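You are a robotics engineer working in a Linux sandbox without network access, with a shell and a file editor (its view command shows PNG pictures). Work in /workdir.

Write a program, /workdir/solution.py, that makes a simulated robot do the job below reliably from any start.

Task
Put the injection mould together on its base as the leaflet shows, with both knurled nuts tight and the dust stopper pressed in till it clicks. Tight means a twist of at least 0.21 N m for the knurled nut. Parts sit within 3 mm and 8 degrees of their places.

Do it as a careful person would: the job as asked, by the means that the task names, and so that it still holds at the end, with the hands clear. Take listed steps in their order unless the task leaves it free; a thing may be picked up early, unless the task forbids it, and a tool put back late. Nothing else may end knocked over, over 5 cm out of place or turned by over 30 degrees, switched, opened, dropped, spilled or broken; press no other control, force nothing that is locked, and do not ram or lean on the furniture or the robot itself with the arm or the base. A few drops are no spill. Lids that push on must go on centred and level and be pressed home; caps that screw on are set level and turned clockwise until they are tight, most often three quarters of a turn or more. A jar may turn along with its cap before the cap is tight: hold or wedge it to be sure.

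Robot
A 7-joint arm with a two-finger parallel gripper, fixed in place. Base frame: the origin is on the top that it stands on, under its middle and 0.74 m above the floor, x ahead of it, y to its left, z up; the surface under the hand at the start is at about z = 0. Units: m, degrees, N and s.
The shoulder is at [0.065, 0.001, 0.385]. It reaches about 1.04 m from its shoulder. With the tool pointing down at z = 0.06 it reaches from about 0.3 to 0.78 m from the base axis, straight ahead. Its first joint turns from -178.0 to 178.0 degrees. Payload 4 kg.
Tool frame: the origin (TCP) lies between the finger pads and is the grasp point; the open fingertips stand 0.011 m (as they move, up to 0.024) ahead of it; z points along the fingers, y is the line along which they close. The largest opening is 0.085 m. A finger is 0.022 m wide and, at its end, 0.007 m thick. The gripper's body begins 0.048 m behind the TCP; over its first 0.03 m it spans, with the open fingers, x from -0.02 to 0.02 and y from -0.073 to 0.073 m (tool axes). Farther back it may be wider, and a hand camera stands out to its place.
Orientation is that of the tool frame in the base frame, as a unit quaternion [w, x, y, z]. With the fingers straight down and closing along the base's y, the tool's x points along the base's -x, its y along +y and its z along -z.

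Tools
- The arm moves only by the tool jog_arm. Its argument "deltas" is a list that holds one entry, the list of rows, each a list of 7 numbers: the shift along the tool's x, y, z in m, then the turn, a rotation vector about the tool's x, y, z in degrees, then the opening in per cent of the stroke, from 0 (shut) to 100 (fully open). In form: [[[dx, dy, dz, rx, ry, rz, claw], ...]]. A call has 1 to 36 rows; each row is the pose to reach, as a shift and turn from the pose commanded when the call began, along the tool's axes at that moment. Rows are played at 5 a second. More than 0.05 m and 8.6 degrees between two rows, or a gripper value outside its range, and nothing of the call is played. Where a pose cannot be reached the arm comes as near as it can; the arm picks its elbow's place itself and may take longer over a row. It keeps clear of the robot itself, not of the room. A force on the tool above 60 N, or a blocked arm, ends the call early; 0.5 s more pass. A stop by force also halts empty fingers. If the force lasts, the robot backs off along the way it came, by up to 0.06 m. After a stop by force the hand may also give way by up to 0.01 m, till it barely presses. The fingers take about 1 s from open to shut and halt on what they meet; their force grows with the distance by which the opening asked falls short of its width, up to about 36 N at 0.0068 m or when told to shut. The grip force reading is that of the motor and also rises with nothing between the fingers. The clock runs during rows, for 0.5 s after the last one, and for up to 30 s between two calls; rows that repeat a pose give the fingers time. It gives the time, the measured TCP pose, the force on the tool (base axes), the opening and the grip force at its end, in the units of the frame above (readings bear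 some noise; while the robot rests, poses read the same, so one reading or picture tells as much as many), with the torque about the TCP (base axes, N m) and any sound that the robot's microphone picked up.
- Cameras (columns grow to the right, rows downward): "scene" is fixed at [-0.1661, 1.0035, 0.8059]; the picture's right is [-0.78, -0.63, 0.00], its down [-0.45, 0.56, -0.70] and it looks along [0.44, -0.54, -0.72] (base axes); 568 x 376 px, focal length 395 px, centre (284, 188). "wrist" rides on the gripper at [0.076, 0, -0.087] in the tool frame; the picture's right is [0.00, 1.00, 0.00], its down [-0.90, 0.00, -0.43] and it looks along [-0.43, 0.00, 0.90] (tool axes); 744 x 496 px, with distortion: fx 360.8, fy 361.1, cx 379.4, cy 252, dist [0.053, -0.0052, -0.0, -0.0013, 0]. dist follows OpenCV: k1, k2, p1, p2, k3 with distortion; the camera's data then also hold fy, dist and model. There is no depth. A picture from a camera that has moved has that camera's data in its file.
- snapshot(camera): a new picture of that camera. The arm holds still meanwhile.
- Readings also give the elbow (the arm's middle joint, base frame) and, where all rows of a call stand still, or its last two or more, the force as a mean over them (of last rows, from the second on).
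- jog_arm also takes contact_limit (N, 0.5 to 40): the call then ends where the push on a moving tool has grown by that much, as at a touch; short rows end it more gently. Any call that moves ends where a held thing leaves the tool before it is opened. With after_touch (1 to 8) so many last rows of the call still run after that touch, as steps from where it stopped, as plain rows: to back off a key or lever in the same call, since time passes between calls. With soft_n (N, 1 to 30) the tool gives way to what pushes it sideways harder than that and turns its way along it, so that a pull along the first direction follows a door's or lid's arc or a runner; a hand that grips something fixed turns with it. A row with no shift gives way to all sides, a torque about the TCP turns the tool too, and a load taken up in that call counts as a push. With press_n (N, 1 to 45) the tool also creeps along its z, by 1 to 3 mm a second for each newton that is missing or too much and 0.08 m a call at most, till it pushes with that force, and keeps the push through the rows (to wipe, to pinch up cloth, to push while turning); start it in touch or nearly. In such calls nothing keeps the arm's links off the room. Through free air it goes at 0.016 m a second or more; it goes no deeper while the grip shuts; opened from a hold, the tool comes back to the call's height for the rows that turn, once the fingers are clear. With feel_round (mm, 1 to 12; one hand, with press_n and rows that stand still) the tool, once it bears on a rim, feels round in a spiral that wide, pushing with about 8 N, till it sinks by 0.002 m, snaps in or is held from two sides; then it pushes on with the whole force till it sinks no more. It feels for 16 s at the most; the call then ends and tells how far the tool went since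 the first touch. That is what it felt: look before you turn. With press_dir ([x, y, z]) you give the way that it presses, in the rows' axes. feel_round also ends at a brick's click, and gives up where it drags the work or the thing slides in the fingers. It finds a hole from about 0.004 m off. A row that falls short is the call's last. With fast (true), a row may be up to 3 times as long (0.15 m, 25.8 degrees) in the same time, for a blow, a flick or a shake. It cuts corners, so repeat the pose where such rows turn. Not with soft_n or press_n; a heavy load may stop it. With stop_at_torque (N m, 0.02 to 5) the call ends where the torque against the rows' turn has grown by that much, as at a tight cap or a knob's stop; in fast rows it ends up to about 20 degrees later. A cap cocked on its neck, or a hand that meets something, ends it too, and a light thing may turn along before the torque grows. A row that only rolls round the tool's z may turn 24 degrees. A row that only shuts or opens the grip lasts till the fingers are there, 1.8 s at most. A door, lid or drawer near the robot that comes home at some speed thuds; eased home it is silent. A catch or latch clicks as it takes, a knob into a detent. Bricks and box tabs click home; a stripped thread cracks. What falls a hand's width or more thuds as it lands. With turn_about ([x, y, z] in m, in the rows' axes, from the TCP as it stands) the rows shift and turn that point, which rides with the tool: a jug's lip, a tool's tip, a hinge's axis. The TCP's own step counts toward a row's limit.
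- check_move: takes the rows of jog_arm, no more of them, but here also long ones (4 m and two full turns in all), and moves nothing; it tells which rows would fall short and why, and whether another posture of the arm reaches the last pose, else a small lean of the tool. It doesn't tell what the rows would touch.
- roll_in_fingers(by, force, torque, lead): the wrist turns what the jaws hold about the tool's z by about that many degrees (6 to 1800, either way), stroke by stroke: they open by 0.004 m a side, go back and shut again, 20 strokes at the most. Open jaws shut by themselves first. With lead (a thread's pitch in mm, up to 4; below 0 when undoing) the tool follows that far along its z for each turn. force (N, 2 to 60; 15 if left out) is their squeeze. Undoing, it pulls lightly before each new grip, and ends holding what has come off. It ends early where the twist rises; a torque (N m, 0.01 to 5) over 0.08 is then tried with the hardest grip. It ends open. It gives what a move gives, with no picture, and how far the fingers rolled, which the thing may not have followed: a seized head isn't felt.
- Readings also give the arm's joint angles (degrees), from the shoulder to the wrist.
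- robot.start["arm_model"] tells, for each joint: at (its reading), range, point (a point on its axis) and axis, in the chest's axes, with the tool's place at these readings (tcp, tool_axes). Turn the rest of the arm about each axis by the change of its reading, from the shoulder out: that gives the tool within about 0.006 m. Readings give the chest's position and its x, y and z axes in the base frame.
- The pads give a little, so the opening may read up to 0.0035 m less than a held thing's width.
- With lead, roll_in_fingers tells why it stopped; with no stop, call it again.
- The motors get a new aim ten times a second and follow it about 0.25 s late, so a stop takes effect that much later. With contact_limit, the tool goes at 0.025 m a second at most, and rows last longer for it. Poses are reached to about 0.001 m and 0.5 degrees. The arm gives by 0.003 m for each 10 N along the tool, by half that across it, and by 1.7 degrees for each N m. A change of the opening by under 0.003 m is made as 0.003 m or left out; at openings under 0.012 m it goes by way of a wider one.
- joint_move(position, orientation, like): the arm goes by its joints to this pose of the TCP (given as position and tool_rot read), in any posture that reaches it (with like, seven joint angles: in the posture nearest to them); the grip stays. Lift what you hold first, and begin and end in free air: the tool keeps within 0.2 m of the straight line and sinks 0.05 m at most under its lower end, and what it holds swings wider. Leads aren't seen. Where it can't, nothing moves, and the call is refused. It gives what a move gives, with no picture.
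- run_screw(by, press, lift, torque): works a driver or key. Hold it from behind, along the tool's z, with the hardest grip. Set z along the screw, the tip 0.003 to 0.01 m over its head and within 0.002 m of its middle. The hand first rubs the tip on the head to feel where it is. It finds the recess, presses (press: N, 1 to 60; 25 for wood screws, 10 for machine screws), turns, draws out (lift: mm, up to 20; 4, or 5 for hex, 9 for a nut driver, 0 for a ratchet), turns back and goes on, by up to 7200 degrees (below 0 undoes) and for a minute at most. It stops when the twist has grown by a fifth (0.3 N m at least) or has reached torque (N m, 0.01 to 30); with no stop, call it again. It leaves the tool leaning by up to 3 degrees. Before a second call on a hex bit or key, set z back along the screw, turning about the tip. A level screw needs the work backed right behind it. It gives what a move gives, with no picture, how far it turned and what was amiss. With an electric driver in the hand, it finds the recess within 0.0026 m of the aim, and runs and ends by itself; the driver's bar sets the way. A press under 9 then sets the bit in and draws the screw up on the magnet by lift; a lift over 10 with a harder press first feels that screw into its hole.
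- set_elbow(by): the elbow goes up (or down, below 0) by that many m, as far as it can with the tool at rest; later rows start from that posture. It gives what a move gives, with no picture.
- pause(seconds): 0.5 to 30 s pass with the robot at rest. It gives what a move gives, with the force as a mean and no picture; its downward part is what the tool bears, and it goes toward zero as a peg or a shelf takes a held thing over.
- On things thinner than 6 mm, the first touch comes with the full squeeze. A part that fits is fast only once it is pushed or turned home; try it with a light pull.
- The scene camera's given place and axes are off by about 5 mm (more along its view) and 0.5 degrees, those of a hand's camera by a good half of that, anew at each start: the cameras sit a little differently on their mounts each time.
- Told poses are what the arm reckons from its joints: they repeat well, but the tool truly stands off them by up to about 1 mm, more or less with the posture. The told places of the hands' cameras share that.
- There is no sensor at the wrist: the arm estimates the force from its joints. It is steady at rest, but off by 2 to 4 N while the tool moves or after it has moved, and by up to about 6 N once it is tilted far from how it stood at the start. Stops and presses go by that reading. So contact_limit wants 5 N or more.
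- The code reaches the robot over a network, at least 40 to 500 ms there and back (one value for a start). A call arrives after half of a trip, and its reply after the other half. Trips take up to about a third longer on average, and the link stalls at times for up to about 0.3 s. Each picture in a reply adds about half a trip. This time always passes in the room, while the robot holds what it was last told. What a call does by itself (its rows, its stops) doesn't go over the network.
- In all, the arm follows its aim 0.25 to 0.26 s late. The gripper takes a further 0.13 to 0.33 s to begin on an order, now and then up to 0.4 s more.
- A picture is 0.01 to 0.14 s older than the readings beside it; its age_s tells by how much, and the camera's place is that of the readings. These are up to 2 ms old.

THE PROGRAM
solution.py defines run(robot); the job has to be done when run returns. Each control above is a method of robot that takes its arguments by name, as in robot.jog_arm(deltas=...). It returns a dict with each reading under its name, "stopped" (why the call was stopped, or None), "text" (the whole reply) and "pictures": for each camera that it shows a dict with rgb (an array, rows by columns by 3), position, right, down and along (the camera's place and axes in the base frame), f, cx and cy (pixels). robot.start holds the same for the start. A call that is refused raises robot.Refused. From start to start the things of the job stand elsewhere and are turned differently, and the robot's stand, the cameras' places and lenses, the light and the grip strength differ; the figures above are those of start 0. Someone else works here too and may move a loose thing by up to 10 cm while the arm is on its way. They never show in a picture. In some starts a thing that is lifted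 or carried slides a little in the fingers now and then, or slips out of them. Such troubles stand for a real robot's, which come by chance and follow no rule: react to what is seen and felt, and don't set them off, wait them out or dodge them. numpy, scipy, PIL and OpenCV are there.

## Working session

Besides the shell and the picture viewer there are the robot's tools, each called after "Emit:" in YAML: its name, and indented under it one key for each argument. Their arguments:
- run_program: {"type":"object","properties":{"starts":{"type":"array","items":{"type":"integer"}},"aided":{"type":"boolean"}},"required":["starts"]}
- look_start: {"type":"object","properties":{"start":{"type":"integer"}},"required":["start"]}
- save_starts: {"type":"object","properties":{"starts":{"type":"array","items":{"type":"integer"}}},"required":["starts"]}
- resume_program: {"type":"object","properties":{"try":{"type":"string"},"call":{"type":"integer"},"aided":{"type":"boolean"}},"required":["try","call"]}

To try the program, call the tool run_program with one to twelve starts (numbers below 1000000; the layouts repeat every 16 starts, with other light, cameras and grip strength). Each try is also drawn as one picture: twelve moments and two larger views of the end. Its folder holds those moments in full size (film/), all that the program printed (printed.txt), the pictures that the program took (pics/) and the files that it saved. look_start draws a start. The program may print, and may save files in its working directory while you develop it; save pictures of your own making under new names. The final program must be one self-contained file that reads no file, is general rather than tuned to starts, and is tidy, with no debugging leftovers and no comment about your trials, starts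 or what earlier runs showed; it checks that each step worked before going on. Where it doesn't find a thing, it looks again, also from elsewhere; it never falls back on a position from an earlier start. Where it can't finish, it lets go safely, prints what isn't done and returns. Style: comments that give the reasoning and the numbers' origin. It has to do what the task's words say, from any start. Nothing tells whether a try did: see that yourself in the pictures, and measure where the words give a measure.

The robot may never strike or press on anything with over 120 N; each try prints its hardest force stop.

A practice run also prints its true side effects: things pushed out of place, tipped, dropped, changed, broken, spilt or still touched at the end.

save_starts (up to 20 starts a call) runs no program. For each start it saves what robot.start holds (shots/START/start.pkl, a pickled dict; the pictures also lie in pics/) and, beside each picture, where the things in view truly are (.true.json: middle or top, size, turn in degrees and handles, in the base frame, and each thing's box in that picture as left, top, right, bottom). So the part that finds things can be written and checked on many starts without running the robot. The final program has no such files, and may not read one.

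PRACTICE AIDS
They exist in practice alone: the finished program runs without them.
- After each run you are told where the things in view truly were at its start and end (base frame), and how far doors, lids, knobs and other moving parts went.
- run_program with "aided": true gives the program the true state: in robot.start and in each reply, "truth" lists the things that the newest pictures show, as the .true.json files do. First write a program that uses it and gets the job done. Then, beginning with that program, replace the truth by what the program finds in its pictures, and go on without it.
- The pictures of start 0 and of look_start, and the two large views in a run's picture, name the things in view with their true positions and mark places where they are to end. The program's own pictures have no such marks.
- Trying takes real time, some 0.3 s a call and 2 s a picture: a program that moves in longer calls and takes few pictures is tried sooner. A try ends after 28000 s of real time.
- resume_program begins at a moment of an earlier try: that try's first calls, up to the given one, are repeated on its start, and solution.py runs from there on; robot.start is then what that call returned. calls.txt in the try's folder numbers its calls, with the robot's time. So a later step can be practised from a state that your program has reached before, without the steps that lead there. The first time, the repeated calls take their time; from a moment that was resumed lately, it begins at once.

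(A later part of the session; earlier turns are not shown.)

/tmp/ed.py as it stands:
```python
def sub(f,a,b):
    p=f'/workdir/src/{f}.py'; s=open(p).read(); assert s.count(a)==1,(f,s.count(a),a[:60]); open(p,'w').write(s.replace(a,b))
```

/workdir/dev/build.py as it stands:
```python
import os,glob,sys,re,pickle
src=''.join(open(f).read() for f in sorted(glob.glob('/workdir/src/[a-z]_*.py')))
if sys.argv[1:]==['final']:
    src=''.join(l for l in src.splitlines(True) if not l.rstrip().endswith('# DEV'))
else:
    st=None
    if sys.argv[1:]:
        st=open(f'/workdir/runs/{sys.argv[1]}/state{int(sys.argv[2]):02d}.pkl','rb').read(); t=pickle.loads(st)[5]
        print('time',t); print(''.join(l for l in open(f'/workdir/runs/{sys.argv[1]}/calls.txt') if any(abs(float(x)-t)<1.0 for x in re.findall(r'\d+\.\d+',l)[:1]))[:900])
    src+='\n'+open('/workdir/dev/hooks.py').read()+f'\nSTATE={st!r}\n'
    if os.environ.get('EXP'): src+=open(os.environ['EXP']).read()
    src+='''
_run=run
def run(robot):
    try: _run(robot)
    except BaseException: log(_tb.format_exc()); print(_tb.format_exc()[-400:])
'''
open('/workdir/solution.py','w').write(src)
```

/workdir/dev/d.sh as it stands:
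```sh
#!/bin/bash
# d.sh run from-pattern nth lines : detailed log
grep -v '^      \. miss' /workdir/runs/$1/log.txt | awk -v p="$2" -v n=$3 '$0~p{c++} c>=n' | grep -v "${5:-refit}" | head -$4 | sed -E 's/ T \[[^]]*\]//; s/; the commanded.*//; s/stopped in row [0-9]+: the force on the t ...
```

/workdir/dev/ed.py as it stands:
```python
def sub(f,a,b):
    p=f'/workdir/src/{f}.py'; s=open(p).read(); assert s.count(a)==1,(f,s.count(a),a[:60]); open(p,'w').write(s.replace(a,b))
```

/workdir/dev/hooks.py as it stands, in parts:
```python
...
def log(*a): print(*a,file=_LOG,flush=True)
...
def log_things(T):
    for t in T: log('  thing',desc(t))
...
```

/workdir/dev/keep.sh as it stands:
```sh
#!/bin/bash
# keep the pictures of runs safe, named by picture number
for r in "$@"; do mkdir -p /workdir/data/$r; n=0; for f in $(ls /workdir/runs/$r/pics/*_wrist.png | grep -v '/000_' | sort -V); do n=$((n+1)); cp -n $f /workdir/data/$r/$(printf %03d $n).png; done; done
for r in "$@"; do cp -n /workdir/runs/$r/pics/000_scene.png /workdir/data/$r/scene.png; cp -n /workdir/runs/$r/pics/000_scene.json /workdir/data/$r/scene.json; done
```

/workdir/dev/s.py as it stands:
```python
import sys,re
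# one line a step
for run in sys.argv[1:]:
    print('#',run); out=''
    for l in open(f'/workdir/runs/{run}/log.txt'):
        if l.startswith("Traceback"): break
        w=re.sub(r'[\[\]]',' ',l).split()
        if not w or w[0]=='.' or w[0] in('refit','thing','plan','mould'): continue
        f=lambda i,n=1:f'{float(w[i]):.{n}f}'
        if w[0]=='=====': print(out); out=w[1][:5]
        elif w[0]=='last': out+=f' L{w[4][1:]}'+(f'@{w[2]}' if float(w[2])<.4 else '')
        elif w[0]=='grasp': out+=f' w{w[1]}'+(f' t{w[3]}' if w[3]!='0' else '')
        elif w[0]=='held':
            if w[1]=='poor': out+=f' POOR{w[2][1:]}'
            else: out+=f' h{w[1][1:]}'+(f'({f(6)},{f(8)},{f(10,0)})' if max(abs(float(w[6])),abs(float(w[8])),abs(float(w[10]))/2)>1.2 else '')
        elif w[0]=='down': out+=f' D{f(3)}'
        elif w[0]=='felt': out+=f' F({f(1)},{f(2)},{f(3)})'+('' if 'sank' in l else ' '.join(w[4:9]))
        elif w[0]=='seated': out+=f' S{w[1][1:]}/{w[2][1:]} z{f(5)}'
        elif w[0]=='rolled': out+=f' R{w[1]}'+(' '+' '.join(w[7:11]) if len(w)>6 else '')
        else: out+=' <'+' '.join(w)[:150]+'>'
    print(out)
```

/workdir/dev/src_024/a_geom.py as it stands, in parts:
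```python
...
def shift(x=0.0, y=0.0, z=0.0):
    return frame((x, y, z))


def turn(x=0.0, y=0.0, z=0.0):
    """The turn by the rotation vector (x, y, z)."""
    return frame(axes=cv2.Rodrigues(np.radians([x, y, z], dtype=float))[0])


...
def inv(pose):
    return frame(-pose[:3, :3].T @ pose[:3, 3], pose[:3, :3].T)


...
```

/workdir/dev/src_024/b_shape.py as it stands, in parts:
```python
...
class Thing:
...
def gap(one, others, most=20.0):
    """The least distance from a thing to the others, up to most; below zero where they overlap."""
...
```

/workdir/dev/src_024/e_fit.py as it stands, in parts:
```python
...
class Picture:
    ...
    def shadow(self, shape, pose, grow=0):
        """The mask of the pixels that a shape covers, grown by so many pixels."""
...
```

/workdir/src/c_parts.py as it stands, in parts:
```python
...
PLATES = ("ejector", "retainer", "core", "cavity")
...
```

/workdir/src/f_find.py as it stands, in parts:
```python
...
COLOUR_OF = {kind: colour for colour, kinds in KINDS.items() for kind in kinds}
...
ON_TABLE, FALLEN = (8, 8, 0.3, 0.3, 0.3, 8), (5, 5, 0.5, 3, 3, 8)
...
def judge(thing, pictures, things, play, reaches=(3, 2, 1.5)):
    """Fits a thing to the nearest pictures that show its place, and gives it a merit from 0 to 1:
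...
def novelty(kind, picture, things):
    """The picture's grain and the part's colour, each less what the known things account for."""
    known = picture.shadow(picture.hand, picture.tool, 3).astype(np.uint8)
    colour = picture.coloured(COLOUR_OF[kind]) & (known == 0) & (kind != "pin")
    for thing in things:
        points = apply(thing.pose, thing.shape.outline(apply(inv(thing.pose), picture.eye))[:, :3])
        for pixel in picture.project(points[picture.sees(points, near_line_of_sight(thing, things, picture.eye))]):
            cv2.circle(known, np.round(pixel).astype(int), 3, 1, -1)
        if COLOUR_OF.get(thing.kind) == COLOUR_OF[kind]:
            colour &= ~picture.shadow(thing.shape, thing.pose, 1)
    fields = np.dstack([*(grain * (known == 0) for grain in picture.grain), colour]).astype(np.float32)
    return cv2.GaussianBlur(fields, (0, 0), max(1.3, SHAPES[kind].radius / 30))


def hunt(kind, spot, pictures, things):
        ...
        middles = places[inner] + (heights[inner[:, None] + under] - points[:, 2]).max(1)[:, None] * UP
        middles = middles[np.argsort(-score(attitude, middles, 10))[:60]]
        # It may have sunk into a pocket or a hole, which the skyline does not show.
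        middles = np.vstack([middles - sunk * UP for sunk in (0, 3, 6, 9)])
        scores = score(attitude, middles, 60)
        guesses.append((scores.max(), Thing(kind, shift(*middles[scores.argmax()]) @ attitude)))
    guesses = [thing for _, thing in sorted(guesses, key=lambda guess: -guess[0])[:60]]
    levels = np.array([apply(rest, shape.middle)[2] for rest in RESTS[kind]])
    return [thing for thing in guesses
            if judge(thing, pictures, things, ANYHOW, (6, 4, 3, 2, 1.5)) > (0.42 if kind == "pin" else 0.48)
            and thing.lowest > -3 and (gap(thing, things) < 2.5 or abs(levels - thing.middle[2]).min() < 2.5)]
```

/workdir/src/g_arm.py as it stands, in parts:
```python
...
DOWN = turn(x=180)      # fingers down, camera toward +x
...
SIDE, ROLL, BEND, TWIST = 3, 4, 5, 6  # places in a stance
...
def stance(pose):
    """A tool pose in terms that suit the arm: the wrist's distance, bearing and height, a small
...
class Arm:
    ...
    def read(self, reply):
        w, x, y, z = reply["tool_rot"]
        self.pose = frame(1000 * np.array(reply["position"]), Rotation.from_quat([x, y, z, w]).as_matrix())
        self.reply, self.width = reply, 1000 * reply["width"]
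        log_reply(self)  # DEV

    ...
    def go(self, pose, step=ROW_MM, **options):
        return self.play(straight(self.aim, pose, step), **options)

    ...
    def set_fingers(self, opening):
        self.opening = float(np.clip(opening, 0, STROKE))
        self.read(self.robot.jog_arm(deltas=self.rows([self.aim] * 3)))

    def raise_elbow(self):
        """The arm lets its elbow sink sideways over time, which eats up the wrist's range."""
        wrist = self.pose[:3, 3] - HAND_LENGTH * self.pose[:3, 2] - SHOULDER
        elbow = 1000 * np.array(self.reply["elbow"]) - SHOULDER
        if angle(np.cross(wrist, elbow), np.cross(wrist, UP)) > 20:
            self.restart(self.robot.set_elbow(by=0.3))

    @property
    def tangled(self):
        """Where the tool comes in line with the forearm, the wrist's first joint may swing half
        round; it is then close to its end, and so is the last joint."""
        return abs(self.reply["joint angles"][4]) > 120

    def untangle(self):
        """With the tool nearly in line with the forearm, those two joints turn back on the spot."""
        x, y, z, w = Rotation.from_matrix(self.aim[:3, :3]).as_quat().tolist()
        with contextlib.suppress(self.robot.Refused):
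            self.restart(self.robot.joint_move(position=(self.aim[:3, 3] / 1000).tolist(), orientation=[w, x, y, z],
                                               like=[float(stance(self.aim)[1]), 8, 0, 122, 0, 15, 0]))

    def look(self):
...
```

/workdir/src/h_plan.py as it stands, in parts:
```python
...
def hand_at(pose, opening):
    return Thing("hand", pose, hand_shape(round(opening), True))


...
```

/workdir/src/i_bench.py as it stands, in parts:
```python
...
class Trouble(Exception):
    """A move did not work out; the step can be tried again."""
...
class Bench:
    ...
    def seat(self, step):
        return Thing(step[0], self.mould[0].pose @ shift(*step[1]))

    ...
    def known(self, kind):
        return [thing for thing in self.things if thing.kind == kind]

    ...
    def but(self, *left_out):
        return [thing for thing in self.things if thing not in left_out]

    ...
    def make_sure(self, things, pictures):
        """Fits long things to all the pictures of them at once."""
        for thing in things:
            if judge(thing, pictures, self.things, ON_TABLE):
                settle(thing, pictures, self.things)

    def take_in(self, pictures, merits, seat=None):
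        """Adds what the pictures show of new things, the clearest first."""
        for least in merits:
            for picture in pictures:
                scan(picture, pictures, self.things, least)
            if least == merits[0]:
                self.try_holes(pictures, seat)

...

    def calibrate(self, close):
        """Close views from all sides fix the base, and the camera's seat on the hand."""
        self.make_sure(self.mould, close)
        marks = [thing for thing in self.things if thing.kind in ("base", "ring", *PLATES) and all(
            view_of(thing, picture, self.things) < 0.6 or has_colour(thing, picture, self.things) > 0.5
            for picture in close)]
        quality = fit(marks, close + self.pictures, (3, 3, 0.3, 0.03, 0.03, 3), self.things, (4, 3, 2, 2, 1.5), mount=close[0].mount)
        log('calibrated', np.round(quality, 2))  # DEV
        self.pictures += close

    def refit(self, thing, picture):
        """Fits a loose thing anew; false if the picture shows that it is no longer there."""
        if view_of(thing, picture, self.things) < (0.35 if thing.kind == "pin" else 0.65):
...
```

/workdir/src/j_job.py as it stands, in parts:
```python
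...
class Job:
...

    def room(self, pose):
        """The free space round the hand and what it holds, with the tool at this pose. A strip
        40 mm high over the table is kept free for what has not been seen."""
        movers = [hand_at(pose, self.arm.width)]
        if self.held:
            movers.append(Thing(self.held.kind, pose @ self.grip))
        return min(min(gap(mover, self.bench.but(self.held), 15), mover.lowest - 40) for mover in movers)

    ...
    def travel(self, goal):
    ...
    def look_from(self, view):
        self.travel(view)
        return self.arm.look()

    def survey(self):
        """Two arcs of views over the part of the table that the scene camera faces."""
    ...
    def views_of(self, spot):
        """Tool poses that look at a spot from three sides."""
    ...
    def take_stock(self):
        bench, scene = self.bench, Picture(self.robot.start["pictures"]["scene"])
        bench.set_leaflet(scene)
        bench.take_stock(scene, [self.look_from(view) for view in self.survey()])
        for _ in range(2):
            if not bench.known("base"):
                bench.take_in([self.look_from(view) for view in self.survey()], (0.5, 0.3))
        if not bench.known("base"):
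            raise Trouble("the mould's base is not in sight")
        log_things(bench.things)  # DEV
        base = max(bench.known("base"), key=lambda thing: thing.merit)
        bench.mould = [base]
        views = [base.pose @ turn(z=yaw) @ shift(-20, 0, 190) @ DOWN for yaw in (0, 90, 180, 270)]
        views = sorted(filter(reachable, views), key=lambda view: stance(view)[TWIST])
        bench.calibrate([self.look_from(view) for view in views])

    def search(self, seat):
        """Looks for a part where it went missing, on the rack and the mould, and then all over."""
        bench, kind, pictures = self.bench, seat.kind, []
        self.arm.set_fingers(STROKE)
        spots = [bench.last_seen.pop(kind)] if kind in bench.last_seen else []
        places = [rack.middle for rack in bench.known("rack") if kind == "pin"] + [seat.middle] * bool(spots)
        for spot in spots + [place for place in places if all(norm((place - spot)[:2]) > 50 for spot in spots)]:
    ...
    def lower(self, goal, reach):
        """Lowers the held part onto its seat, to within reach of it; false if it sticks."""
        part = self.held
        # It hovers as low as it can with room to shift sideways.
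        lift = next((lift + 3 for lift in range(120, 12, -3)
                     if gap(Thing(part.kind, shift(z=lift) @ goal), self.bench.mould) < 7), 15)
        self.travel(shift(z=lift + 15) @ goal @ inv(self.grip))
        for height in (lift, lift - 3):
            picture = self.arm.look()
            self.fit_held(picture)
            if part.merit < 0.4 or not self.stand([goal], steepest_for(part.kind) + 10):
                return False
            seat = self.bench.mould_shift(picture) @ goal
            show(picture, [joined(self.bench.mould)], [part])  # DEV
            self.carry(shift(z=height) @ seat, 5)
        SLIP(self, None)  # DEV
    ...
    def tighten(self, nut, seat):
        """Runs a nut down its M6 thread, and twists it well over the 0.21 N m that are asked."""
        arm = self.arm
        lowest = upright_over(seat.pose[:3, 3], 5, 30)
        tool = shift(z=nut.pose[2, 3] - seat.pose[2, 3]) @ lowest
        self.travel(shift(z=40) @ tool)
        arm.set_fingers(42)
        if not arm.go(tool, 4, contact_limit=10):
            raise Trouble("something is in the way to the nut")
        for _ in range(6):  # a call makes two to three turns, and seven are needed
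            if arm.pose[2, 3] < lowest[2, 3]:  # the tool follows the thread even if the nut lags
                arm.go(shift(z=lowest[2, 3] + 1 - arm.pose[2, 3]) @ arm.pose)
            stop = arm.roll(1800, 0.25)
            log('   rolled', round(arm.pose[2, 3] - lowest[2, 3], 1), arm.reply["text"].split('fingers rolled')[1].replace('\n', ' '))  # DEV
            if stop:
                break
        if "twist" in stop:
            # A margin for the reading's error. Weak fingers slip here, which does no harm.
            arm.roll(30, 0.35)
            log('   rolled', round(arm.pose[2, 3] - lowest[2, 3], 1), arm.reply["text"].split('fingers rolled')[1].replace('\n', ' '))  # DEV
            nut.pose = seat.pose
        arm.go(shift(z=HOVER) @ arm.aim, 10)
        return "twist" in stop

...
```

```bash
cd /workdir && python - <<'E'
exec(open('dev/ed.py').read())
sub('f_find','''        if COLOUR_OF.get(thing.kind) == COLOUR_OF[kind]:
''','''        if thing.kind == "leaflet":
            known |= picture.shadow(thing.shape, thing.pose)
        if COLOUR_OF.get(thing.kind) == COLOUR_OF[kind]:
''')
sub('f_find','''    return [thing for thing in guesses
            if judge(''','''    supports = [thing for thing in things if thing.kind != "leaflet"]  # too steep, and its lines look like pins
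    return [thing for thing in guesses
            if judge(''')
sub('f_find','''(gap(thing, things) < 2.5 or''','''(gap(thing, supports) < 2.5 or''')
sub('i_bench','''        """Close views from all sides fix the base, and the camera's seat on the hand."""
        self.make_sure(self.mould, close)
''','''        """Close views from all sides fix the base, and the camera's seat on the hand; false if they
        do not bear the base out."""
        self.make_sure([base], close)
''')
sub('i_bench','def calibrate(self, close):','def calibrate(self, base, close):')
sub('i_bench','''        self.pictures += close
''','''        self.pictures += close
        merit = judge(Thing("base", base.pose), close, self.but(base), ON_TABLE); log('base merit', merit)  # DEV
        return judge(Thing("base", base.pose), close, self.but(base), ON_TABLE) > 0.42
''')
sub('j_job','''        for _ in range(2):
            if not bench.known("base"):
                bench.take_in([self.look_from(view) for view in self.survey()], (0.5, 0.3))
        if not bench.known("base"):
            raise Trouble("the mould's base is not in sight")
        log_things(bench.things)  # DEV
        base = max(bench.known("base"), key=lambda thing: thing.merit)
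        bench.mould = [base]
        views = [base.pose @ turn(z=yaw) @ shift(-20, 0, 190) @ DOWN for yaw in (0, 90, 180, 270)]
        views = sorted(filter(reachable, views), key=lambda view: stance(view)[TWIST])
        bench.calibrate([self.look_from(view) for view in views])
''','''        log_things(bench.things)  # DEV
        for _ in range(3):
            for base in bench.known("base"):
                views = [base.pose @ turn(z=yaw) @ shift(-20, 0, 190) @ DOWN for yaw in (0, 90, 180, 270)]
                views = sorted(filter(reachable, views), key=lambda view: stance(view)[TWIST])
                views += list(self.views_of(base.middle)) * (len(views) < 3)
                if bench.calibrate(base, [self.look_from(view) for view in views]):
                    bench.mould = [base]
                    return
                bench.things.remove(base)
            bench.take_in([self.look_from(view) for view in self.survey()], (0.5, 0.3))
        raise Trouble("the mould's base is not in sight")
''')
E
python dev/build.py; grep -h '^   mould' runs/02[1-4]*/log.txt | awk '{printf "%.1f\n",$2}' | sort -n | uniq -c; grep -B12 -A3 'arm did not' runs/024_start42/log.txt | grep -v miss | cut -c1-260
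```

```text
      1 0.1
     17 0.2
     69 0.3
     27 0.4
     40 0.5
    331 0.6
    324 0.7
     16 0.8
      . t 781.8 p [173.3 238.4  73.8] F [1.0, -1.1, -3.7] T [0.22, 0.04, -0.03] w 56.0 g 30.8 q [ 61  42  -4 141 -29  -4 -37] 
      . picture 110
   held 0.88 [ 0.21 -0.04 23.65] moved [ 0.56 -0.04  0.23] [-0.02 -0.02  0.09]
      . view 97
      . t 785.4 p [428.8 195.2 171.9] F [1.6, 18.6, -2.7] T [0.79, 0.22, -1.29] w 62.8 g 31.4 q [ 37  33  15 112 -18  36 -12] 
      . t 785.4 p [428.8 195.2 171.9] F [1.6, 18.6, -2.7] T [0.79, 0.22, -1.29] w 62.8 g 31.4 q [ 37  33  15 112 -18  36 -12] 
   untangle [36.9, 33.2, 15.0, 112.3, -17.7, 35.5, -12.0] None [409.68  26.82 478.9    0.1    0.    34.63 -26.75]
      . t 787.6 p [484.3 211.6 346.6] F [1.6, -0.4, -4.1] T [-0.02, 0.13, -0.02] w 56.0 g 30.7 q [ 37   8  11 122  -4  17   6] 
      . t 787.6 p [484.3 211.6 346.6] F [1.6, -0.4, -4.1] T [-0.02, 0.13, -0.02] w 56.0 g 30.7 q [ 37   8  11 122  -4  17   6] 
      . t 789.8 p [440.9 185.9 177.6] F [16.0, -2.5, 6.0] T [-0.16, -0.7, 0.21] w 56.0 g 30.9 q [ 39  33  17 111 -15  36 -11] 
      . t 789.8 p [440.9 185.9 177.6] F [16.0, -2.5, 6.0] T [-0.16, -0.7, 0.21] w 56.0 g 30.9 q [ 39  33  17 111 -15  36 -11] 
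!! trouble the arm did not get there [440.9 185.9 177.6] 789.8
      . t 792.0 p [428.4 186.2 229.4] F [-1.7, -0.6, -4.2] T [0.05, -0.36, -0.1] w 56.0 g 30.7 q [ 40  27  19 109 -12  46 -14] 
      . t 792.0 p [428.4 186.2 229.4] F [-1.7, -0.6, -4.2] T [0.05, -0.36, -0.1] w 56.0 g 30.7 q [ 40  27  19 109 -12  46 -14] 
      . t 793.5 p [425.4 186.1 168.3] F [2.0, 0.7, -5.3] T [-0.31, 0.13, 0.05] w 56.0 g 30.2 q [ 38  34  16 113 -16  36 -12] 
```

```bash
cd /workdir && grep -A30 'arm did not' runs/024_start42/log.txt | grep -v miss | uniq | cut -c1-200; grep -B32 'arm did not' runs/024_start42/log.txt | grep -v miss | head -16| uniq | cut -c1-200;  cat runs/024_start42/printed.txt
```

```text
!! trouble the arm did not get there [440.9 185.9 177.6] 789.8
      . t 792.0 p [428.4 186.2 229.4] F [-1.7, -0.6, -4.2] T [0.05, -0.36, -0.1] w 56.0 g 30.7 q [ 40  27  19 109 -12  46 -14] 
      . t 793.5 p [425.4 186.1 168.3] F [2.0, 0.7, -5.3] T [-0.31, 0.13, 0.05] w 56.0 g 30.2 q [ 38  34  16 113 -16  36 -12] 
      . picture 111
   held poor 0.14
   held 0.85 [-1.85  0.   31.1 ] moved [-2.07  0.04  7.46] [-0.01 19.84 -0.07]
      . view 98
   mould 0.59 [-0.24  0.16 -0.04] [-0.   -0.   -0.04]
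      . view 99
      . t 811.6 p [439.2 186.  160.3] F [-0.5, -1.1, -3.6] T [-0.12, -0.51, -0.07] w 56.0 g 31.0 q [ 29  46  14  91 -18  64  -7] 
      . picture 112
   held 0.87 [-2.08  0.23 31.64] moved [-0.23  0.23  0.54] [-0.06  0.04 -0.03]
      . view 100
   mould 0.67 [-0.4   0.13  0.02] [-0.01 -0.02  0.07]
      . view 101
      . t 813.0 p [439.1 186.  157.3] F [0.0, -1.8, -3.5] T [0.28, -0.37, 0.21] w 56.0 g 30.4 q [ 29  46  14  91 -18  64  -7] 
      . t 817.0 p [439.1 185.9 121.1] F [-0.3, -0.5, 2.9] T [-0.14, -0.08, 0.32] w 56.0 g 30.8 q [ 29  50  13  92 -19  60  -6] 
   down [ 0.45 -0.1   0.27] False
      . t 818.0 p [439.  185.8 121.1] F [0.9, -0.6, -1.7] T [-0.03, 0.08, 0.09] w 56.0 g 30.5 q [ 29  50  13  92 -19  60  -6] 
      . t 819.6 p [439.1 186.  121.3] F [0.5, -0.3, 0.5] T [-0.04, -0.01, 0.07] w 67.7 g 0.0 q [ 29  50  13  92 -19  60  -6] 
      . t 821.0 p [446.3 185.7 140.4] F [-0.2, -1.0, -0.6] T [-0.13, -0.14, 0.03] w 68.0 g 0.0 q [ 28  49  13  90 -18  63  -7] 
      . t 822.2 p [463.  185.9 187.5] F [-0.6, -1.8, -1.9] T [0.14, -0.16, -0.07] w 67.7 g 0.2 q [ 28  46  14  85 -16  70  -8] 
      . t 823.8 p [462.9 185.9 187.5] F [-0.6, -1.8, -1.9] T [0.15, -0.17, -0.07] w 85.3 g 0.0 q [ 28  46  14  85 -16  70  -8] 
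      . picture 113
      . t 766.0 p [443.7 186.2 187.5] F [0.0, -1.8, 0.3] T [0.25, -0.26, -0.05] w 85.3 g 0.2 q [ 36  32  15 109 -12  39 -13] 
 plan cavity    174.3  237.4   8.9 yaw   -2 tilt   0 m 0.86 (array([263.24,  64.22, 332.5 ,   0.06,   0.  , -13.35, -65.96]), 56, 68)
      . t 768.7 p [173.9 237.3  92.7] F [1.0, -0.4, -0.5] T [0.03, 0.12, 0.17] w 85.3 g 0.0 q [ 65  38   1 141 -28   1 -38] 
      . picture 108
   refit cavity    174.1  238.1   9.1 yaw   -2 tilt   0 m 0.89 moved [-0.18  0.68  0.2 ]
      . view 96
 plan cavity    174.1  238.1   9.1 yaw   -2 tilt   0 m 0.89 (array([263.95,  64.22, 332.7 ,   0.14,   0.  , -13.12, -66.05]), 56, 68)
      . t 770.2 p [174.4 239.2  92.7] F [1.3, -1.4, -0.2] T [0.05, 0.1, 0.18] w 85.3 g 0.1 q [ 65  38   2 141 -28   2 -38] 
      . t 772.0 p [174.5 239.1  92.7] F [0.4, -1.1, 0.1] T [-0.03, -0.25, 0.04] w 68.4 g 0.0 q [ 64  38   0 141 -28   1 -37] 
      . t 775.4 p [174.1 238.5  29.2] F [0.3, -0.1, 0.2] T [-0.15, -0.03, 0.24] w 68.4 g 0.0 q [ 58  52  -8 140 -27 -13 -38] 
      . t 777.0 p [174.3 238.7  23.5] F [0.5, 0.2, -0.8] T [-0.04, 0.07, 0.21] w 68.4 g 0.1 q [ 57  53  -8 140 -26 -14 -38] 
      . picture 109
   refit cavity    173.9  237.6   9.2 yaw   -2 tilt   0 m 0.89 moved [-0.21 -0.47  0.09]
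   last look 0.78 0 0.89
      . t 779.0 p [174.3 238.2  23.6] F [-0.7, -2.1, -0.6] T [-0.07, -0.04, 0.21] w 56.0 g 30.3 q [ 57  53  -8 140 -26 -15 -38] 
   grasp 56.0 tilt 0
Trying again: the arm did not get there.
The mould is together, both nuts are tight and the stopper has clicked in.
```

Emit:
run_program:
  starts: [28,29,31]

```text
start 28: the program ran to its end; ended at 1767 s after 607 calls; force stops 0; side effects: none; picture: runs/025_start28/film.png
truly, at the start (base frame, m): ejector plate middle [0.617, 0.338, 0.006], turned -163.0 degrees; retainer plate middle [0.498, -0.063, 0.005], turned -118.0 degrees; core plate middle [0.31, 0.184, 0.01], turned -116.0 degrees; cavity plate middle [0.504, 0.111, 0.009], turned -147.0 degrees; ejector pin middle [0.385, -0.177, 0.048], turned -134.0 degrees; ejector pin middle [0.358, -0.206, 0.048], turned -134.0 degrees; ejector pin middle [0.33, -0.235, 0.048], turned -134.0 degrees; ejector pin middle [0.302, -0.263, 0.048], turned -134.0 degrees; spacer block middle [0.765, 0.233, 0.026], turned -1.0 degrees; return spring middle [0.331, -0.144, 0.015], turned 109.0 degrees; core insert middle [0.176, -0.369, 0.01], turned -135.0 degrees; spacer block middle [0.67, 0.141, 0.026], turned -60.0 degrees; return spring middle [0.076, -0.375, 0.015], turned -179.0 degrees; core insert middle [0.248, -0.15, 0.01], turned -5.0 degrees; sprue bush middle [0.391, -0.086, 0.017], turned 123.0 degrees; locating ring middle [0.088, -0.286, 0.006], turned -127.0 degrees
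truly, at the end (base frame, m): ejector plate middle [0.325, -0.008, 0.026], turned -135.0 degrees; retainer plate middle [0.325, -0.008, 0.037], turned -135.0 degrees; core plate middle [0.325, -0.007, 0.082], turned -135.0 degrees; cavity plate middle [0.325, -0.008, 0.101], turned -135.0 degrees; spacer block middle [0.375, 0.042, 0.046], turned 45.0 degrees; spacer block middle [0.275, -0.057, 0.046], turned 45.0 degrees; sprue bush middle [0.325, -0.008, 0.109], turned 138.0 degrees; locating ring middle [0.325, -0.008, 0.116], turned -38.0 degrees; knurled nut middle [0.374, 0.042, 0.118], turned 156.0 degrees; knurled nut middle [0.275, -0.057, 0.118], turned -85.0 degrees; dust stopper middle [0.325, -0.008, 0.129], turned 178.0 degrees; pin block middle [0.309, -0.256, 0.012], turned -134.0 degrees; leaflet middle [0.578, -0.266, 0.133], turned -134.0 degrees
The mould is together, both nuts are tight and the stopper has clicked in.

start 29: the program ran to its end; ended at 1999 s after 663 calls; force stops 0; side effects: none; picture: runs/025_start29/film.png
truly, at the start (base frame, m): ejector plate middle [0.285, 0.348, 0.006], turned 145.0 degrees; retainer plate middle [0.353, 0.114, 0.005], turned -5.0 degrees; core plate middle [0.188, 0.206, 0.01], turned -175.0 degrees; cavity plate middle [-0.041, 0.404, 0.009], turned 160.0 degrees; ejector pin middle [0.466, 0.39, 0.048], turned 0.0 degrees; ejector pin middle [0.506, 0.39, 0.048], turned 0.0 degrees; ejector pin middle [0.546, 0.39, 0.048], turned 0.0 degrees; ejector pin middle [0.586, 0.39, 0.048], turned 0.0 degrees; spacer block middle [0.116, 0.302, 0.026], turned 3.0 degrees; return spring middle [0.631, 0.33, 0.015], turned 49.0 degrees; core insert middle [0.757, 0.411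, 0.01], turned -69.0 degrees; spacer block middle [0.177, 0.42, 0.026], turned 144.0 degrees; return spring middle [0.611, 0.453, 0.015], turned 161.0 degrees; core insert middle [0.548, 0.289, 0.01], turned 68.0 degrees; sprue bush middle [0.379, 0.443, 0.017], turned 135.0 degrees; locating ring middle [0.56, 0.111, 0.006], turned -151.0 degrees
truly, at the end (base frame, m): ejector plate middle [0.376, 0.235, 0.026], turned 0.0 degrees; retainer plate middle [0.376, 0.235, 0.037], turned 0.0 degrees; core plate middle [0.376, 0.235, 0.082], turned 0.0 degrees; cavity plate middle [0.376, 0.235, 0.101], turned 0.0 degrees; spacer block middle [0.447, 0.235, 0.046], turned 6.0 degrees; spacer block middle [0.306, 0.235, 0.046], turned 0.0 degrees; sprue bush middle [0.376, 0.235, 0.109], turned 104.0 degrees; locating ring middle [0.377, 0.235, 0.116], turned -166.0 degrees; knurled nut middle [0.446, 0.235, 0.118], turned -88.0 degrees; knurled nut middle [0.306, 0.235, 0.118], turned 149.0 degrees; dust stopper middle [0.376, 0.235, 0.129], turned 49.0 degrees; pin block middle [0.576, 0.39, 0.012], turned 0.0 degrees; leaflet middle [0.467, 0.596, 0.133], turned -4.0 degrees
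Trying again: the core slipped from the fingers.
Trying again: the nut is no longer there.
The mould is together, both nuts are tight and the stopper has clicked in.

start 31: the program ran to its end; ended at 1478 s after 544 calls; force stops 0; side effects: none; picture: runs/025_start31/film.png
truly, at the start (base frame, m): ejector plate middle [0.359, 0.032, 0.006], turned 137.0 degrees; retainer plate middle [0.452, 0.094, 0.005], turned -53.0 degrees; core plate middle [0.264, -0.088, 0.01], turned -138.0 degrees; cavity plate middle [0.237, 0.237, 0.009], turned -117.0 degrees; ejector pin middle [0.559, -0.101, 0.048], turned -45.0 degrees; ejector pin middle [0.588, -0.129, 0.048], turned -45.0 degrees; ejector pin middle [0.616, -0.158, 0.048], turned -45.0 degrees; ejector pin middle [0.644, -0.186, 0.048], turned -45.0 degrees; spacer block middle [0.324, 0.185, 0.026], turned 0.0 degrees; return spring middle [0.622, -0.29, 0.015], turned -165.0 degrees; core insert middle [0.644, -0.347, 0.01], turned -175.0 degrees; spacer block middle [0.149, -0.179, 0.026], turned 177.0 degrees; return spring middle [0.299, -0.165, 0.015], turned -36.0 degrees; core insert middle [0.77, -0.181, 0.01], turned -176.0 degrees; sprue bush middle [0.424, -0.262, 0.011], turned 114.0 degrees; locating ring middle [0.799, -0.335, 0.006], turned -134.0 degrees
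truly, at the end (base frame, m): ejector plate middle [0.433, -0.17, 0.026], turned 135.0 degrees; retainer plate middle [0.432, -0.171, 0.037], turned -45.0 degrees; core plate middle [0.431, -0.17, 0.082], turned 135.0 degrees; cavity plate middle [0.432, -0.17, 0.101], turned 135.0 degrees; spacer block middle [0.383, -0.121, 0.046], turned -45.0 degrees; spacer block middle [0.481, -0.22, 0.046], turned 135.0 degrees; sprue bush middle [0.433, -0.17, 0.109], turned -142.0 degrees; locating ring middle [0.433, -0.17, 0.116], turned -149.0 degrees; knurled nut middle [0.482, -0.22, 0.118], turned -105.0 degrees; knurled nut middle [0.383, -0.121, 0.118], turned -106.0 degrees; dust stopper middle [0.433, -0.17, 0.129], turned -22.0 degrees; pin block middle [0.637, -0.179, 0.012], turned -45.0 degrees; leaflet middle [0.649, 0.145, 0.133], turned -44.0 degrees
The mould is together, both nuts are tight and the stopper has clicked in.
```

```bash
cd /workdir && dev/keep.sh 025_start28 025_start29 025_start31; python dev/s.py 025_start28 025_start29 025_start31 | cut -c1-700; df -h /workdir | tail -1
```

```text
# 025_start28
 <settle base 324.7 -7.5 60.4 yaw 45 tilt 0 m 0.62 -> base 324.7 -7.5 60.4 yaw 45 tilt 0 m 0.62> <hole pin 302.1 -263.1 48.0 yaw -134 tilt 0 m 0.57> <hole pin 385.9 -176.9 47.7 yaw -134 tilt 0 m 0.57> <hole pin 357.7 -205.9 47.5 yaw -134 tilt 0 m 0.55> <hole pin 329.9 -234.6 48.0 yaw -134 tilt 0 m 0.54> <settle base 324.9 -7.8 60.2 yaw 45 tilt 0 m 0.56 -> base 324.9 -7.8 60.1 yaw 45 tilt 0 m 0.56> <calibrated 0.89 0.83 0.77 0.63 0.83 0.9> <base merit 0.6381351639589932>
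space L.66 w56.0 t15 h.85 h.83 h.83 D0.0 S.73/.93 z-0.1
space L.75 w56.0 t8 h.68 h.87 h.86 D-0.0 S.75/.94 z-0.9
eject L.89 w56.0 h.9 h.88 h.88 D0.5 S.86/.75 z0.1
pin L.67 w6.0 POOR.6 h.6 h.73 h.67 D-0.1 S.61/.57 z-0.1
pin L.74 w6.0 t7 h.8 h.72 h.73 D-0.6 S.76/.55 z-0.3
pin L.67 w6.0 POOR.63 h.63 POOR.64 h.64 POOR.65 h.65 D0.3 S.61/.57 z0.3
pin L.65 w6.0 h.77 h.79 h.76 D0.4 S.78/.57 z-0.3
retai L.83 w56.0 h.81 h.79 h.78 D0.1 S.8/.7 z-0.1
sprin L.68 w16.0 t7 h.8 h.77 h.71 h.8 <set down 0.1 spring 413.5 165.3 14.7 yaw 30 tilt 0 m 0.80> L.69 w16.0 t7 h.76 h.79 h.74 D0.4 S.84/.85 z0.5
sprin L.73 w16.0 h.75 h.73 h.72 D0.6 S.82/.46 z0.4
core L.75 w56.0 h.73 h.72 h.72 D0.4 S.86/.97 z0.5
inser L.72 w20.9 t7 h.68 h.65 h.68 D9.5 F(-0.6,-0.4,-0.6) h.76 S.06/.7 z-0.3 <search insert 309. -22. 92. pictures to 96> <hole insert 310.2 -22.3 91.9 yaw 45 tilt 0 m 0.80> <searched 'insert 175.5 -368.8 9.8 yaw 45 tilt 0 m 0.71', 'insert 310.2 -22.3 91.9 yaw 45 tilt 0 m 0.80'>
inser L.62 w34.9 h.66 POOR.64 h.64 h.65 D9.9 F(0.2,1.2,-0.4) h.67 S.82/.71 z0.4
cavit L.89 w56.0 h.9 h.89 h.89 D0.5 S.83/.98 z0.4
nut L.61 w29.5 t7 POOR.64 h.64 h.68 h.69 D7.2 <started 7.6 7.7> S.74/.0 z7.5 R9.6 R9.6 the arm has no S.75/.0 z5.4 R6.4 R7.6 the arm has no S.73/.0 z2.9 R4.0 the twist at the R3.9 the twist at the S.68/.89 z-0.1
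nut L.69 w29.5 h.69 h.68 h.69 D7.9 <started 7.5 7.5> S.8/.0 z7.6 R4.3 R2.1 R0.4 the twist at the R0.3 the twist at the S.79/.0 z0.7
bush L.8 w26.0 h.82 h.74 h.77 D0.2 S.87/.81 z0.3
ring L.84 w51.7 h.81 h.86 h.86 D0.1 S.89/.0 z0.5
stopp L.82 w20.0 t15 h.73 h.71 h.69 D1.5 S.76/.8 z1.2 <pressed True -1.0 -4.7, -0.3, 43.8> S.73/.56 z-0.2
# 025_start29
 <settle rack 651.0 391.7 12.0 yaw 180 tilt 0 m 0.46 -> rack 580.8 392.0 11.9 yaw -0 tilt 0 m 0.73> <hole pin 506.0 389.5 48.3 yaw -0 tilt 0 m 0.53> <hole pin 585.7 389.6 48.6 yaw -0 tilt 0 m 0.53> <hole pin 545.9 389.6 48.4 yaw -0 tilt 0 m 0.52> <hole pin 465.9 389.6 47.9 yaw -0 tilt 0 m 0.50> <settle base 375.8 234.5 60.4 yaw 0 tilt 0 m 0.60 -> base 375.8 234.5 60.5 yaw 0 tilt 0 m 0.62> <settle core 187.5 205.9 10.1 yaw 5 tilt 0 m 0.70 -> core 187.5 205.8 10.1 yaw 5 tilt 0 m 0.70> <settle base 375.8 234.9 60.5 yaw 0 tilt 0 m 0.48 -> base 376.4 235.2 60.6 yaw -0 tilt 0 m 0.49> <calibrated 0.84 0.81 0.81 0.82 0.59 0.71> <base merit 0.586158806674281>
space L.8 w56.0 h.84 h.73 h.75 D0.8 S.77/.93 z0.0
space L.8 w56.0 h.78 h.76 h.74 D-0.1 S.59/.94 z-0.6
eject L.86 w56.0 h.89 h.77 h.78 D1.1 S.84/.77 z0.1
pin L.73 w6.0 h.7 h.71 h.71 D-0.0 S.57/.57 z0.1
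pin L.71 w6.0 h.71 h.69 h.67 D0.2 S.69/.57 z-0.3
pin L.65 w6.0 h.71 h.72 h.68 D0.4 S.56/.57 z-0.7
pin L.61 w6.0 POOR.61 h.61 h.66 h.67 D-0.1 S.69/.57 z0.2
retai L.78 w56.0 h.76 h.74 h.75 D0.3 S.77/.61 z-0.4
sprin L.73 w16.0 h.81 h.72 h.72 D0.3 S.82/.85 z0.6
sprin L.68 w14.8 h.75 h.67 h.69 D-0.3 S.79/.5 z0.1
core L.79 w56.0 t7 POOR.64 h.64 POOR.12 h.12 POOR.14 h.14 <set down 5.3 core 450.0 0.0 15.3 yaw -0 tilt 0 m 0.14> <search core 450. 0. 10. pictures to 82> <searched 'core 429.2 0.5 10.0 yaw -0 tilt 0 m 0.74'> L.72 w56.0 <!! trouble the core slipped from the fingers 429.3 0.2 44.1 784.7> <search core 430. 0. 31. pictures to 87> <searched 'core 427.9 0.8 10.1 yaw -0 tilt 0 m 0.73'> L.73 w56.0 h.71 h.73 h.72 D0.9 S.71/.97 z1.1
inser L.69 w34.8 h.67 h.71 h.74 D0.1 S.75/.71 z1.6
inser L.61 w40.8 t30 h.66 POOR.39 h.39 POOR.34 h.34 <set down 0.7 insert 465.3 109.1 10.7 yaw 90 tilt 0 m 0.34> <search insert 466. 109. 10. pictures to 107> <searched 'insert 465.2 108.2 9.8 yaw 85 tilt 0 m 0.73'> L.67 w34.8 h.76 POOR.59 h.59 POOR.61 h.61 D-0.5 S.77/.71 z1.0
cavit L.85 w56.0 h.86 h.87 h.86 D0.6 S.83/.98 z1.3
nut L.66 w28.8 h.68 h.71 h.74 D7.6 <started 7.4 7.5> S.69/.0 z7.3 R3.4 R0.7 R-0.2 the twist at the R-0.3 the twist at the S.68/.0 z0.1
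nut <!! trouble the nut is no longer there 742.5 168.8 96.8 1494.8> <search nut 742. 169. 8. pictures to 131> <searched 'nut 700.6 231.7 7.9 yaw 0 tilt 0 m 0.72'> L.62 w28.8 POOR.64 h.64 h.68 h.71 D7.6 <started 7.3 7.3> S.71/.0 z6.8 R3.8 R1.3 R0.0 the twist at the R0.0 the twist at the S.67/.0 z0.1
bush L.73 w25.6 h.71 h.82 h.83 D0.3 S.84/.81 z1.1
ring L.76 w50.4 h.77 h.8 h.82 D0.2 S.84/.0 z0.6
stopp L.69 w20.0 t23 h.7 h.68 h.66 D1.5 S.44/.8 z2.6 <search stopper 376. 235. 130. pictures to 159> <hole stopper 376.3 235.5 130.4 yaw 0 tilt 0 m 0.62> <searched 'stopper 376.3 235.5 130.4 yaw 0 tilt 0 m 0.62'> <pressed True -0.9 -6.0, -6.8, 44.5> S.72/.8 z0.0
# 025_start31
 <hole pin 588.2 -129.7 48.4 yaw -45 tilt 0 m 0.71> <hole pin 616.4 -157.8 48.6 yaw -45 tilt 0 m 0.63> <hole pin 644.9 -186.0 48.4 yaw -45 tilt 0 m 0.60> <hole pin 559.7 -101.3 48.4 yaw -45 tilt 0 m 0.56> <settle base 434.8 -168.3 60.5 yaw 138 tilt 0 m 0.39 -> base 432.6 -170.5 60.7 yaw 135 tilt 0 m 0.60> <settle base 432.6 -170.5 60.7 yaw 135 tilt 0 m 0.60 -> base 432.6 -170.5 60.8 yaw 135 tilt 0 m 0.61> <settle base 432.3 -170.5 60.3 yaw 135 tilt 0 m 0.60 -> base 432.3 -170.5 60.2 yaw 135 tilt 0 m 0.60> <calibrated 0.85 0.85 0.8 0.74 0.87 0.6> <base merit 0.6138478789516424>
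space L.8 w55.9 t22 h.85 h.73 h.79 D-0.1 S.69/.93 z-0.4
space L.75 w55.9 h.79 h.87 h.88 D-0.3 S.78/.9 z-0.0
eject L.84 w55.9 h.83 h.85 h.85 D0.3 S.86/.77 z0.1
pin L.61 w6.0 POOR.64 h.64 h.71 h.7 D0.6 S.64/.57 z-0.1
pin L.64 w6.0 POOR.6 h.6 h.69 h.74 D0.2 S.73/.57 z-0.5
pin L.65 w6.0 POOR.65 h.65 h.72 h.71 D0.5 S.62/.57 z-0.2
pin L.69 w6.0 h.65 h.67 h.66 D0.4 S.76/.57 z-0.6
retai L.83 w55.9 h.82 h.81 h.78 D-0.1 S.82/.61 z-0.2
sprin L.71 w16.1 h.79 h.72 h.74 D0.1 S.8/.62 z0.7
sprin L.74 w16.1 h.83 h.76 h.77 D0.2 S.83/.92 z0.8
core L.85 w55.9 t23 h.86 h.81 h.81 D0.3 S.76/.97 z0.4
inser L.67 w34.8 h.72 h.74 h.67 D9.1 F(-0.3,-0.8,-0.8) h.77 S.8/.71 z0.8
inser L.61 w34.8 t8 h.65 h.69 h.7 D9.3 F(-0.3,-0.3,-0.5) h.79 S.8/.71 z1.4
cavit L.85 w55.9 h.84 h.89 h.88 D0.4 S.82/.98 z0.3
nut L.63 w28.8 h.7 POOR.65 h.65 h.68 D7.8 <started 6.9 6.9> S.74/.0 z6.8 R3.9 R2.8 R1.8 the twist at the R1.8 the twist at the S.73/.67 z-0.3
nut L.69 w30.0 h.68 h.72 h.73 D7.6 <started 7.2 7.2> S.75/.0 z7.4 R3.4 R1.4 R0.6 the twist at the R0.7 the twist at the S.78/.0 z0.0
bush L.83 w24.0 t44 h.76 h.77 h.77 D0.2 S.9/.81 z0.8
ring L.82 w50.4 t22 h.78 h.8 h.83 D0.4 S.89/.0 z0.7
stopp L.75 w19.7 h.68 h.74 h.75 D1.8 S.63/.8 z1.5 <pressed True -1.4 -11.5, 4.5, 46.5> S.7/.56 z-0.2
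/dev/vda        252G  5.6G   76G   7% /
```

```bash
cd /workdir && dev/d.sh 025_start28 started 1 42 'refit\|picture\|view' | cut -c1-170; grep 'arm has no' runs/025_start28/log.txt | tail -1; grep 'twist at' runs/025_start28/log.txt | head -4 | cut -c1-600
```

```text
 started 7.6 7.7
 . t 1013.0 p [274.5 -60. 146.1] F [-1.4, -0.5, -0.1] w 29.3 g 33.1 q [-41 28 -19 145 6 11 96] 
 . t 1014.4 p [275.5 -59.6 145.9] F [1.3, -0.1, -0.8] w 41.2 g 0.0 q [-41 28 -19 145 6 11 96] 
 . t 1015.8 p [274.7 -62.8 165.6] F [0.5, 0.4, 0.1] w 41.2 g 0.1 q [-45 24 -23 143 5 17 97] 
 . t 1016.9 p [273.4 -69. 215.2] F [1.0, -0.5, -0.2] w 41.2 g 0.0 q [-55 14 -30 139 -1 31 104] 
 . t 1018.9 p [273.4 -69. 215.1] F [0.9, -0.4, -0.2] w 85.3 g 0.1 q [-55 14 -30 139 -1 31 104] 
 mould 0.75 [ 0. -0.11 0.1 ] [ 0.07 0. -0.05]
 seated 0.74 1.0 [-0.18 0.19 7.55]
 . t 1022.6 p [277.3 -57.6 185.8] F [0.5, 0.6, -0.2] w 85.3 g 0.0 q [-14 18 2 140 -1 26 2] 
 . t 1024.6 p [277.3 -57.6 185.9] F [0.6, 0.6, 0.0] w 42.8 g 0.1 q [-14 18 2 140 -1 26 2] 
 . t 1027.3 p [277.4 -57.5 146.7] F [0.9, -0.4, 0.6] w 42.4 g 0.1 q [-14 26 1 143 -2 16 3] 
 . t 1097.3 p [275.6 -58. 148.2] F [1.6, -0.8, 1.1] w 44.4 g 0.1 q [ 26 36 60 145 -62 35 -176] fingers rolled: 784.0|strokes: 6
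 rolled 9.6 : 784.0 strokes: 6
 . t 1138.0 p [275.7 -57.9 148.2] F [1.5, -0.9, 1.3] w 29.3 g 33.2 q [ 26 36 60 145 -61 35 -176] fingers rolled: 2.0|strokes: 5|stopped: the arm has n
 rolled 9.6 : 2.0 strokes: 5 stopped: the arm has no room for the strokes
 . t 1140.3 p [275.9 -57.7 218.1] F [0.8, -0.1, -0.5] w 29.3 g 0.2 q [ 47 46 100 140 -49 64 -175] 
 . t 1142.3 p [275.9 -57.7 218. ] F [0.8, 0.0, -0.5] w 85.3 g 0.0 q [ 46 46 100 140 -49 64 -175] 
 mould 0.59 [-0.16 -0.26 0.12] [ 0.05 -0. -0.12]
 seated 0.75 1.0 [-0.02 0.38 5.39]
 . t 1143.6 p [275.9 -57.7 218. ] F [0.7, 0.0, -0.4] w 85.3 g 0.1 q [ 46 46 100 140 -49 64 -175] out of reach, approached as far as the arm can: row 1
 . t 1148.8 p [276.6 -57.7 195.6] F [0.9, 0.2, 0.0] w 85.3 g 0.0 q [ 25 20 50 141 -28 33 -48] 
 . t 1151.8 p [276.6 -57.5 184.3] F [1.1, -0.4, -0.8] w 85.3 g 0.1 q [ 3 18 23 141 -16 27 18] 
 . t 1153.7 p [276.6 -57.5 184.2] F [1.0, -0.4, -0.7] w 42.4 g 0.1 q [ 3 18 23 141 -16 27 18] 
 . t 1156.7 p [276.4 -57.8 143.6] F [1.7, 0.6, -0.2] w 42.4 g 0.0 q [ -4 27 14 143 -23 16 25] 
 . t 1227.4 p [275.7 -57.6 145. ] F [1.3, 0.2, 0.5] w 44.4 g 0.0 q [ 25 36 57 145 -62 33 -176] fingers rolled: 784.0|strokes: 6
 rolled 6.4 : 784.0 strokes: 6
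 . t 1268.2 p [276. -58.6 146.2] F [-3.0, -1.1, 0.0] w 29.5 g 32.9 q [ 29 40 66 145 -64 40 -176] fingers rolled: 2.0|strokes: 5|stopped: the arm has n
 rolled 7.6 : 2.0 strokes: 5 stopped: the arm has no room for the strokes
 . t 1270.5 p [276.1 -57.8 216.3] F [2.1, 0.6, -0.1] w 29.3 g 0.1 q [ 46 50 103 140 -51 69 -175] 
 . t 1272.5 p [276.1 -57.9 216.2] F [1.9, 0.6, -0.1] w 85.3 g 0.1 q [ 46 50 103 140 -51 69 -175] 
 mould 0.61 [-0.12 -0.22 0.25] [ 0.05 -0.01 -0.13]
 seated 0.73 1.0 [0.02 0.42 2.89]
 . t 1273.7 p [276.1 -57.9 216.2] F [2.2, 0.6, -0.1] w 85.3 g 0.1 q [ 46 50 103 140 -51 69 -175] out of reach, approached as far as the arm can: row 1
 . t 1279.0 p [276.7 -57.8 194.3] F [2.0, 0.4, 0.2] w 85.3 g 0.1 q [ 29 22 57 141 -32 34 -49] 
 . t 1282.1 p [277.1 -57.8 181.1] F [1.5, 0.1, 0.3] w 85.3 g 0.1 q [ 7 20 28 141 -19 27 23] 
 . t 1284.1 p [276.8 -57.8 180.9] F [1.5, 0.1, 0.3] w 42.4 g 0.0 q [ 7 20 28 141 -19 27 23] 
 . t 1286.9 p [276. -57.3 141.4] F [1.5, 0.4, 1.0] w 42.4 g 0.1 q [ -2 27 18 144 -28 16 31] 
 . t 1335.8 p [276.1 -57.8 142.6] F [1.9, -0.2, 0.2] w 45.2 g 0.1 q [ 16 31 43 144 -54 26 -83] fingers rolled: 536.0|strokes: 5|stopped: the twist at 
 rolled 4.0 : 536.0 strokes: 5 stopped: the twist at the wrist rose to the torque asked for
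 . t 1348.3 p [276.1 -57.6 142.5] F [1.3, -0.6, -0.3] w 44.4 g 0.0 q [ 17 31 43 145 -55 25 -84] fingers rolled: 1.0|strokes: 2|stopped: the twist at t
 rolled 3.9 : 1.0 strokes: 2 stopped: the twist at the wrist rose to the torque asked for
 . t 1350.7 p [276.2 -57.9 212.9] F [1.6, 0.1, 0.9] w 44.4 g 0.1 q [ 37 20 66 140 -28 38 -108] 
   rolled 7.6 : 2.0 strokes: 5 stopped: the arm has no room for the strokes
      . t 1335.8 p [276.1 -57.8 142.6] F [1.9, -0.2, 0.2] T [0.08, 0.23, -0.17] w 45.2 g 0.1 q [ 16  31  43 144 -54  26 -83] fingers rolled: 536.0|strokes: 5|stopped: the twist at the wrist rose to the torque asked for
   rolled 4.0 : 536.0 strokes: 5 stopped: the twist at the wrist rose to the torque asked for
      . t 1348.3 p [276.1 -57.6 142.5] F [1.3, -0.6, -0.3] T [0.04, 0.08, -0.19] w 44.4 g 0.0 q [ 17  31  43 145 -55  25 -84] fingers rolled: 1.0|strokes: 2|stopped: the twist at the wrist rose to the torque asked for
   rolled 3.9 : 1.0 strokes: 2 stopped: the twist at the wrist rose to the torque asked for
```

```bash
cd /workdir && python - <<'E'
exec(open('dev/ed.py').read())
sub('j_job','''    def room(self, pose):''','''    @property
    def droop(self):
        """How much lower the held part may hang unseen: its end dips so far as it swivels by 25 degrees."""
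        return 0.42 * self.held.shape.high[0]

    def room(self, pose):''')
sub('j_job','''        movers = [hand_at(pose, self.arm.width)]
        if self.held:
            movers.append(Thing(self.held.kind, pose @ self.grip))
        return min(min(gap(mover, self.bench.but(self.held), 15), mover.lowest - 40) for mover in movers)''',
'''        movers = [hand_at(pose, self.arm.width)]
        if self.held:
            movers += [Thing(self.held.kind, shift(z=-dip) @ pose @ self.grip) for dip in (0, self.droop)]
        return min(min(gap(mover, self.bench.but(self.held), 15), mover.lowest - 40) for mover in movers)''')
sub('j_job','''        self.travel(shift(z=lift + 15) @ goal @ inv(self.grip))
        for height in (lift, lift - 3):''','''        self.travel(shift(z=lift + 12 + self.droop) @ goal @ inv(self.grip))
        for height in (lift + 20,) * (part.kind in PLATES) + (lift, lift - 3):''')
sub('j_job','''            nut.pose = seat.pose
        arm.go(''','''            nut.pose = seat.pose
        arm.set_fingers(45)
        arm.go(''')
E
python dev/build.py
cat > dev/t.py <<'E'
import sys,re,subprocess
# only the steps in which something unusual happened
for run in sys.argv[1:]:
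    L=subprocess.run(['python','/workdir/dev/s.py',run],capture_output=True,text=True).stdout.splitlines()
    print(L[0],' '.join(re.findall(r'base merit \d\.\d\d',L[1])), 'Traceback' in open(f'/workdir/runs/{run}/log.txt').read() and 'CRASH' or '')
    for l in L[2:]:
        l=re.sub(r' <(settle|ends|searched)[^>]*(->[^>]*)?>','',l); l=re.sub(r' POOR\.[4-6]\d?','',l); l=l.replace(' the twist at the','T')
        core=re.sub(r' <started[^>]*>| <pressed True[^>]*>','',l)
        low=[x for x in re.findall(r' [LhS](\.\d+)',core) if float(x)<.5]
        if '<' in core or 'POOR' in core or core.count('F(')>1 or core.count(' D')>1 or low or 'arm' in core or (l.startswith('nut') and l.count('T')<2):
            l=re.sub(r' yaw \S+| h\.[5-9]\d?(?= )','',l); l=re.sub(r'(\d\d)\.\d','\\1',l); print('  ',l[:int(__import__('os').environ.get('W',420))])
E
python dev/t.py 025_start29
```

```text
# 025_start29 base merit 0.58 
   core L.79 w56 t7 POOR.12 h.12 POOR.14 h.14 <set down 5.3 core 450 0.0 15 tilt 0 m 0.14> <search core 450. 0. 10. pictures to 82> L.72 w56 <!! trouble the core slipped from the fingers 429 0.2 44 784> <search core 430. 0. 31. pictures to 87> L.73 w56 D0.9 S.71/.97 z1.1
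   inser L.61 w40 t30 POOR.39 h.39 POOR.34 h.34 <set down 0.7 insert 465 109 10 tilt 0 m 0.34> <search insert 466. 109. 10. pictures to 107> L.67 w34 D-0.5 S.77/.71 z1.0
   nut <!! trouble the nut is no longer there 742 168 96 1494> <search nut 742. 169. 8. pictures to 131> L.62 w28 D7.6 <started 7.3 7.3> S.71/.0 z6.8 R3.8 R1.3 R0.0T R0.0T S.67/.0 z0.1
   stopp L.69 w20 t23 D1.5 S.44/.8 z2.6 <search stopper 376. 235. 130. pictures to 159> <hole stopper 376 235 130 tilt 0 m 0.62> <pressed True -0.9 -6.0, -6.8, 44> S.72/.8 z0.0
```

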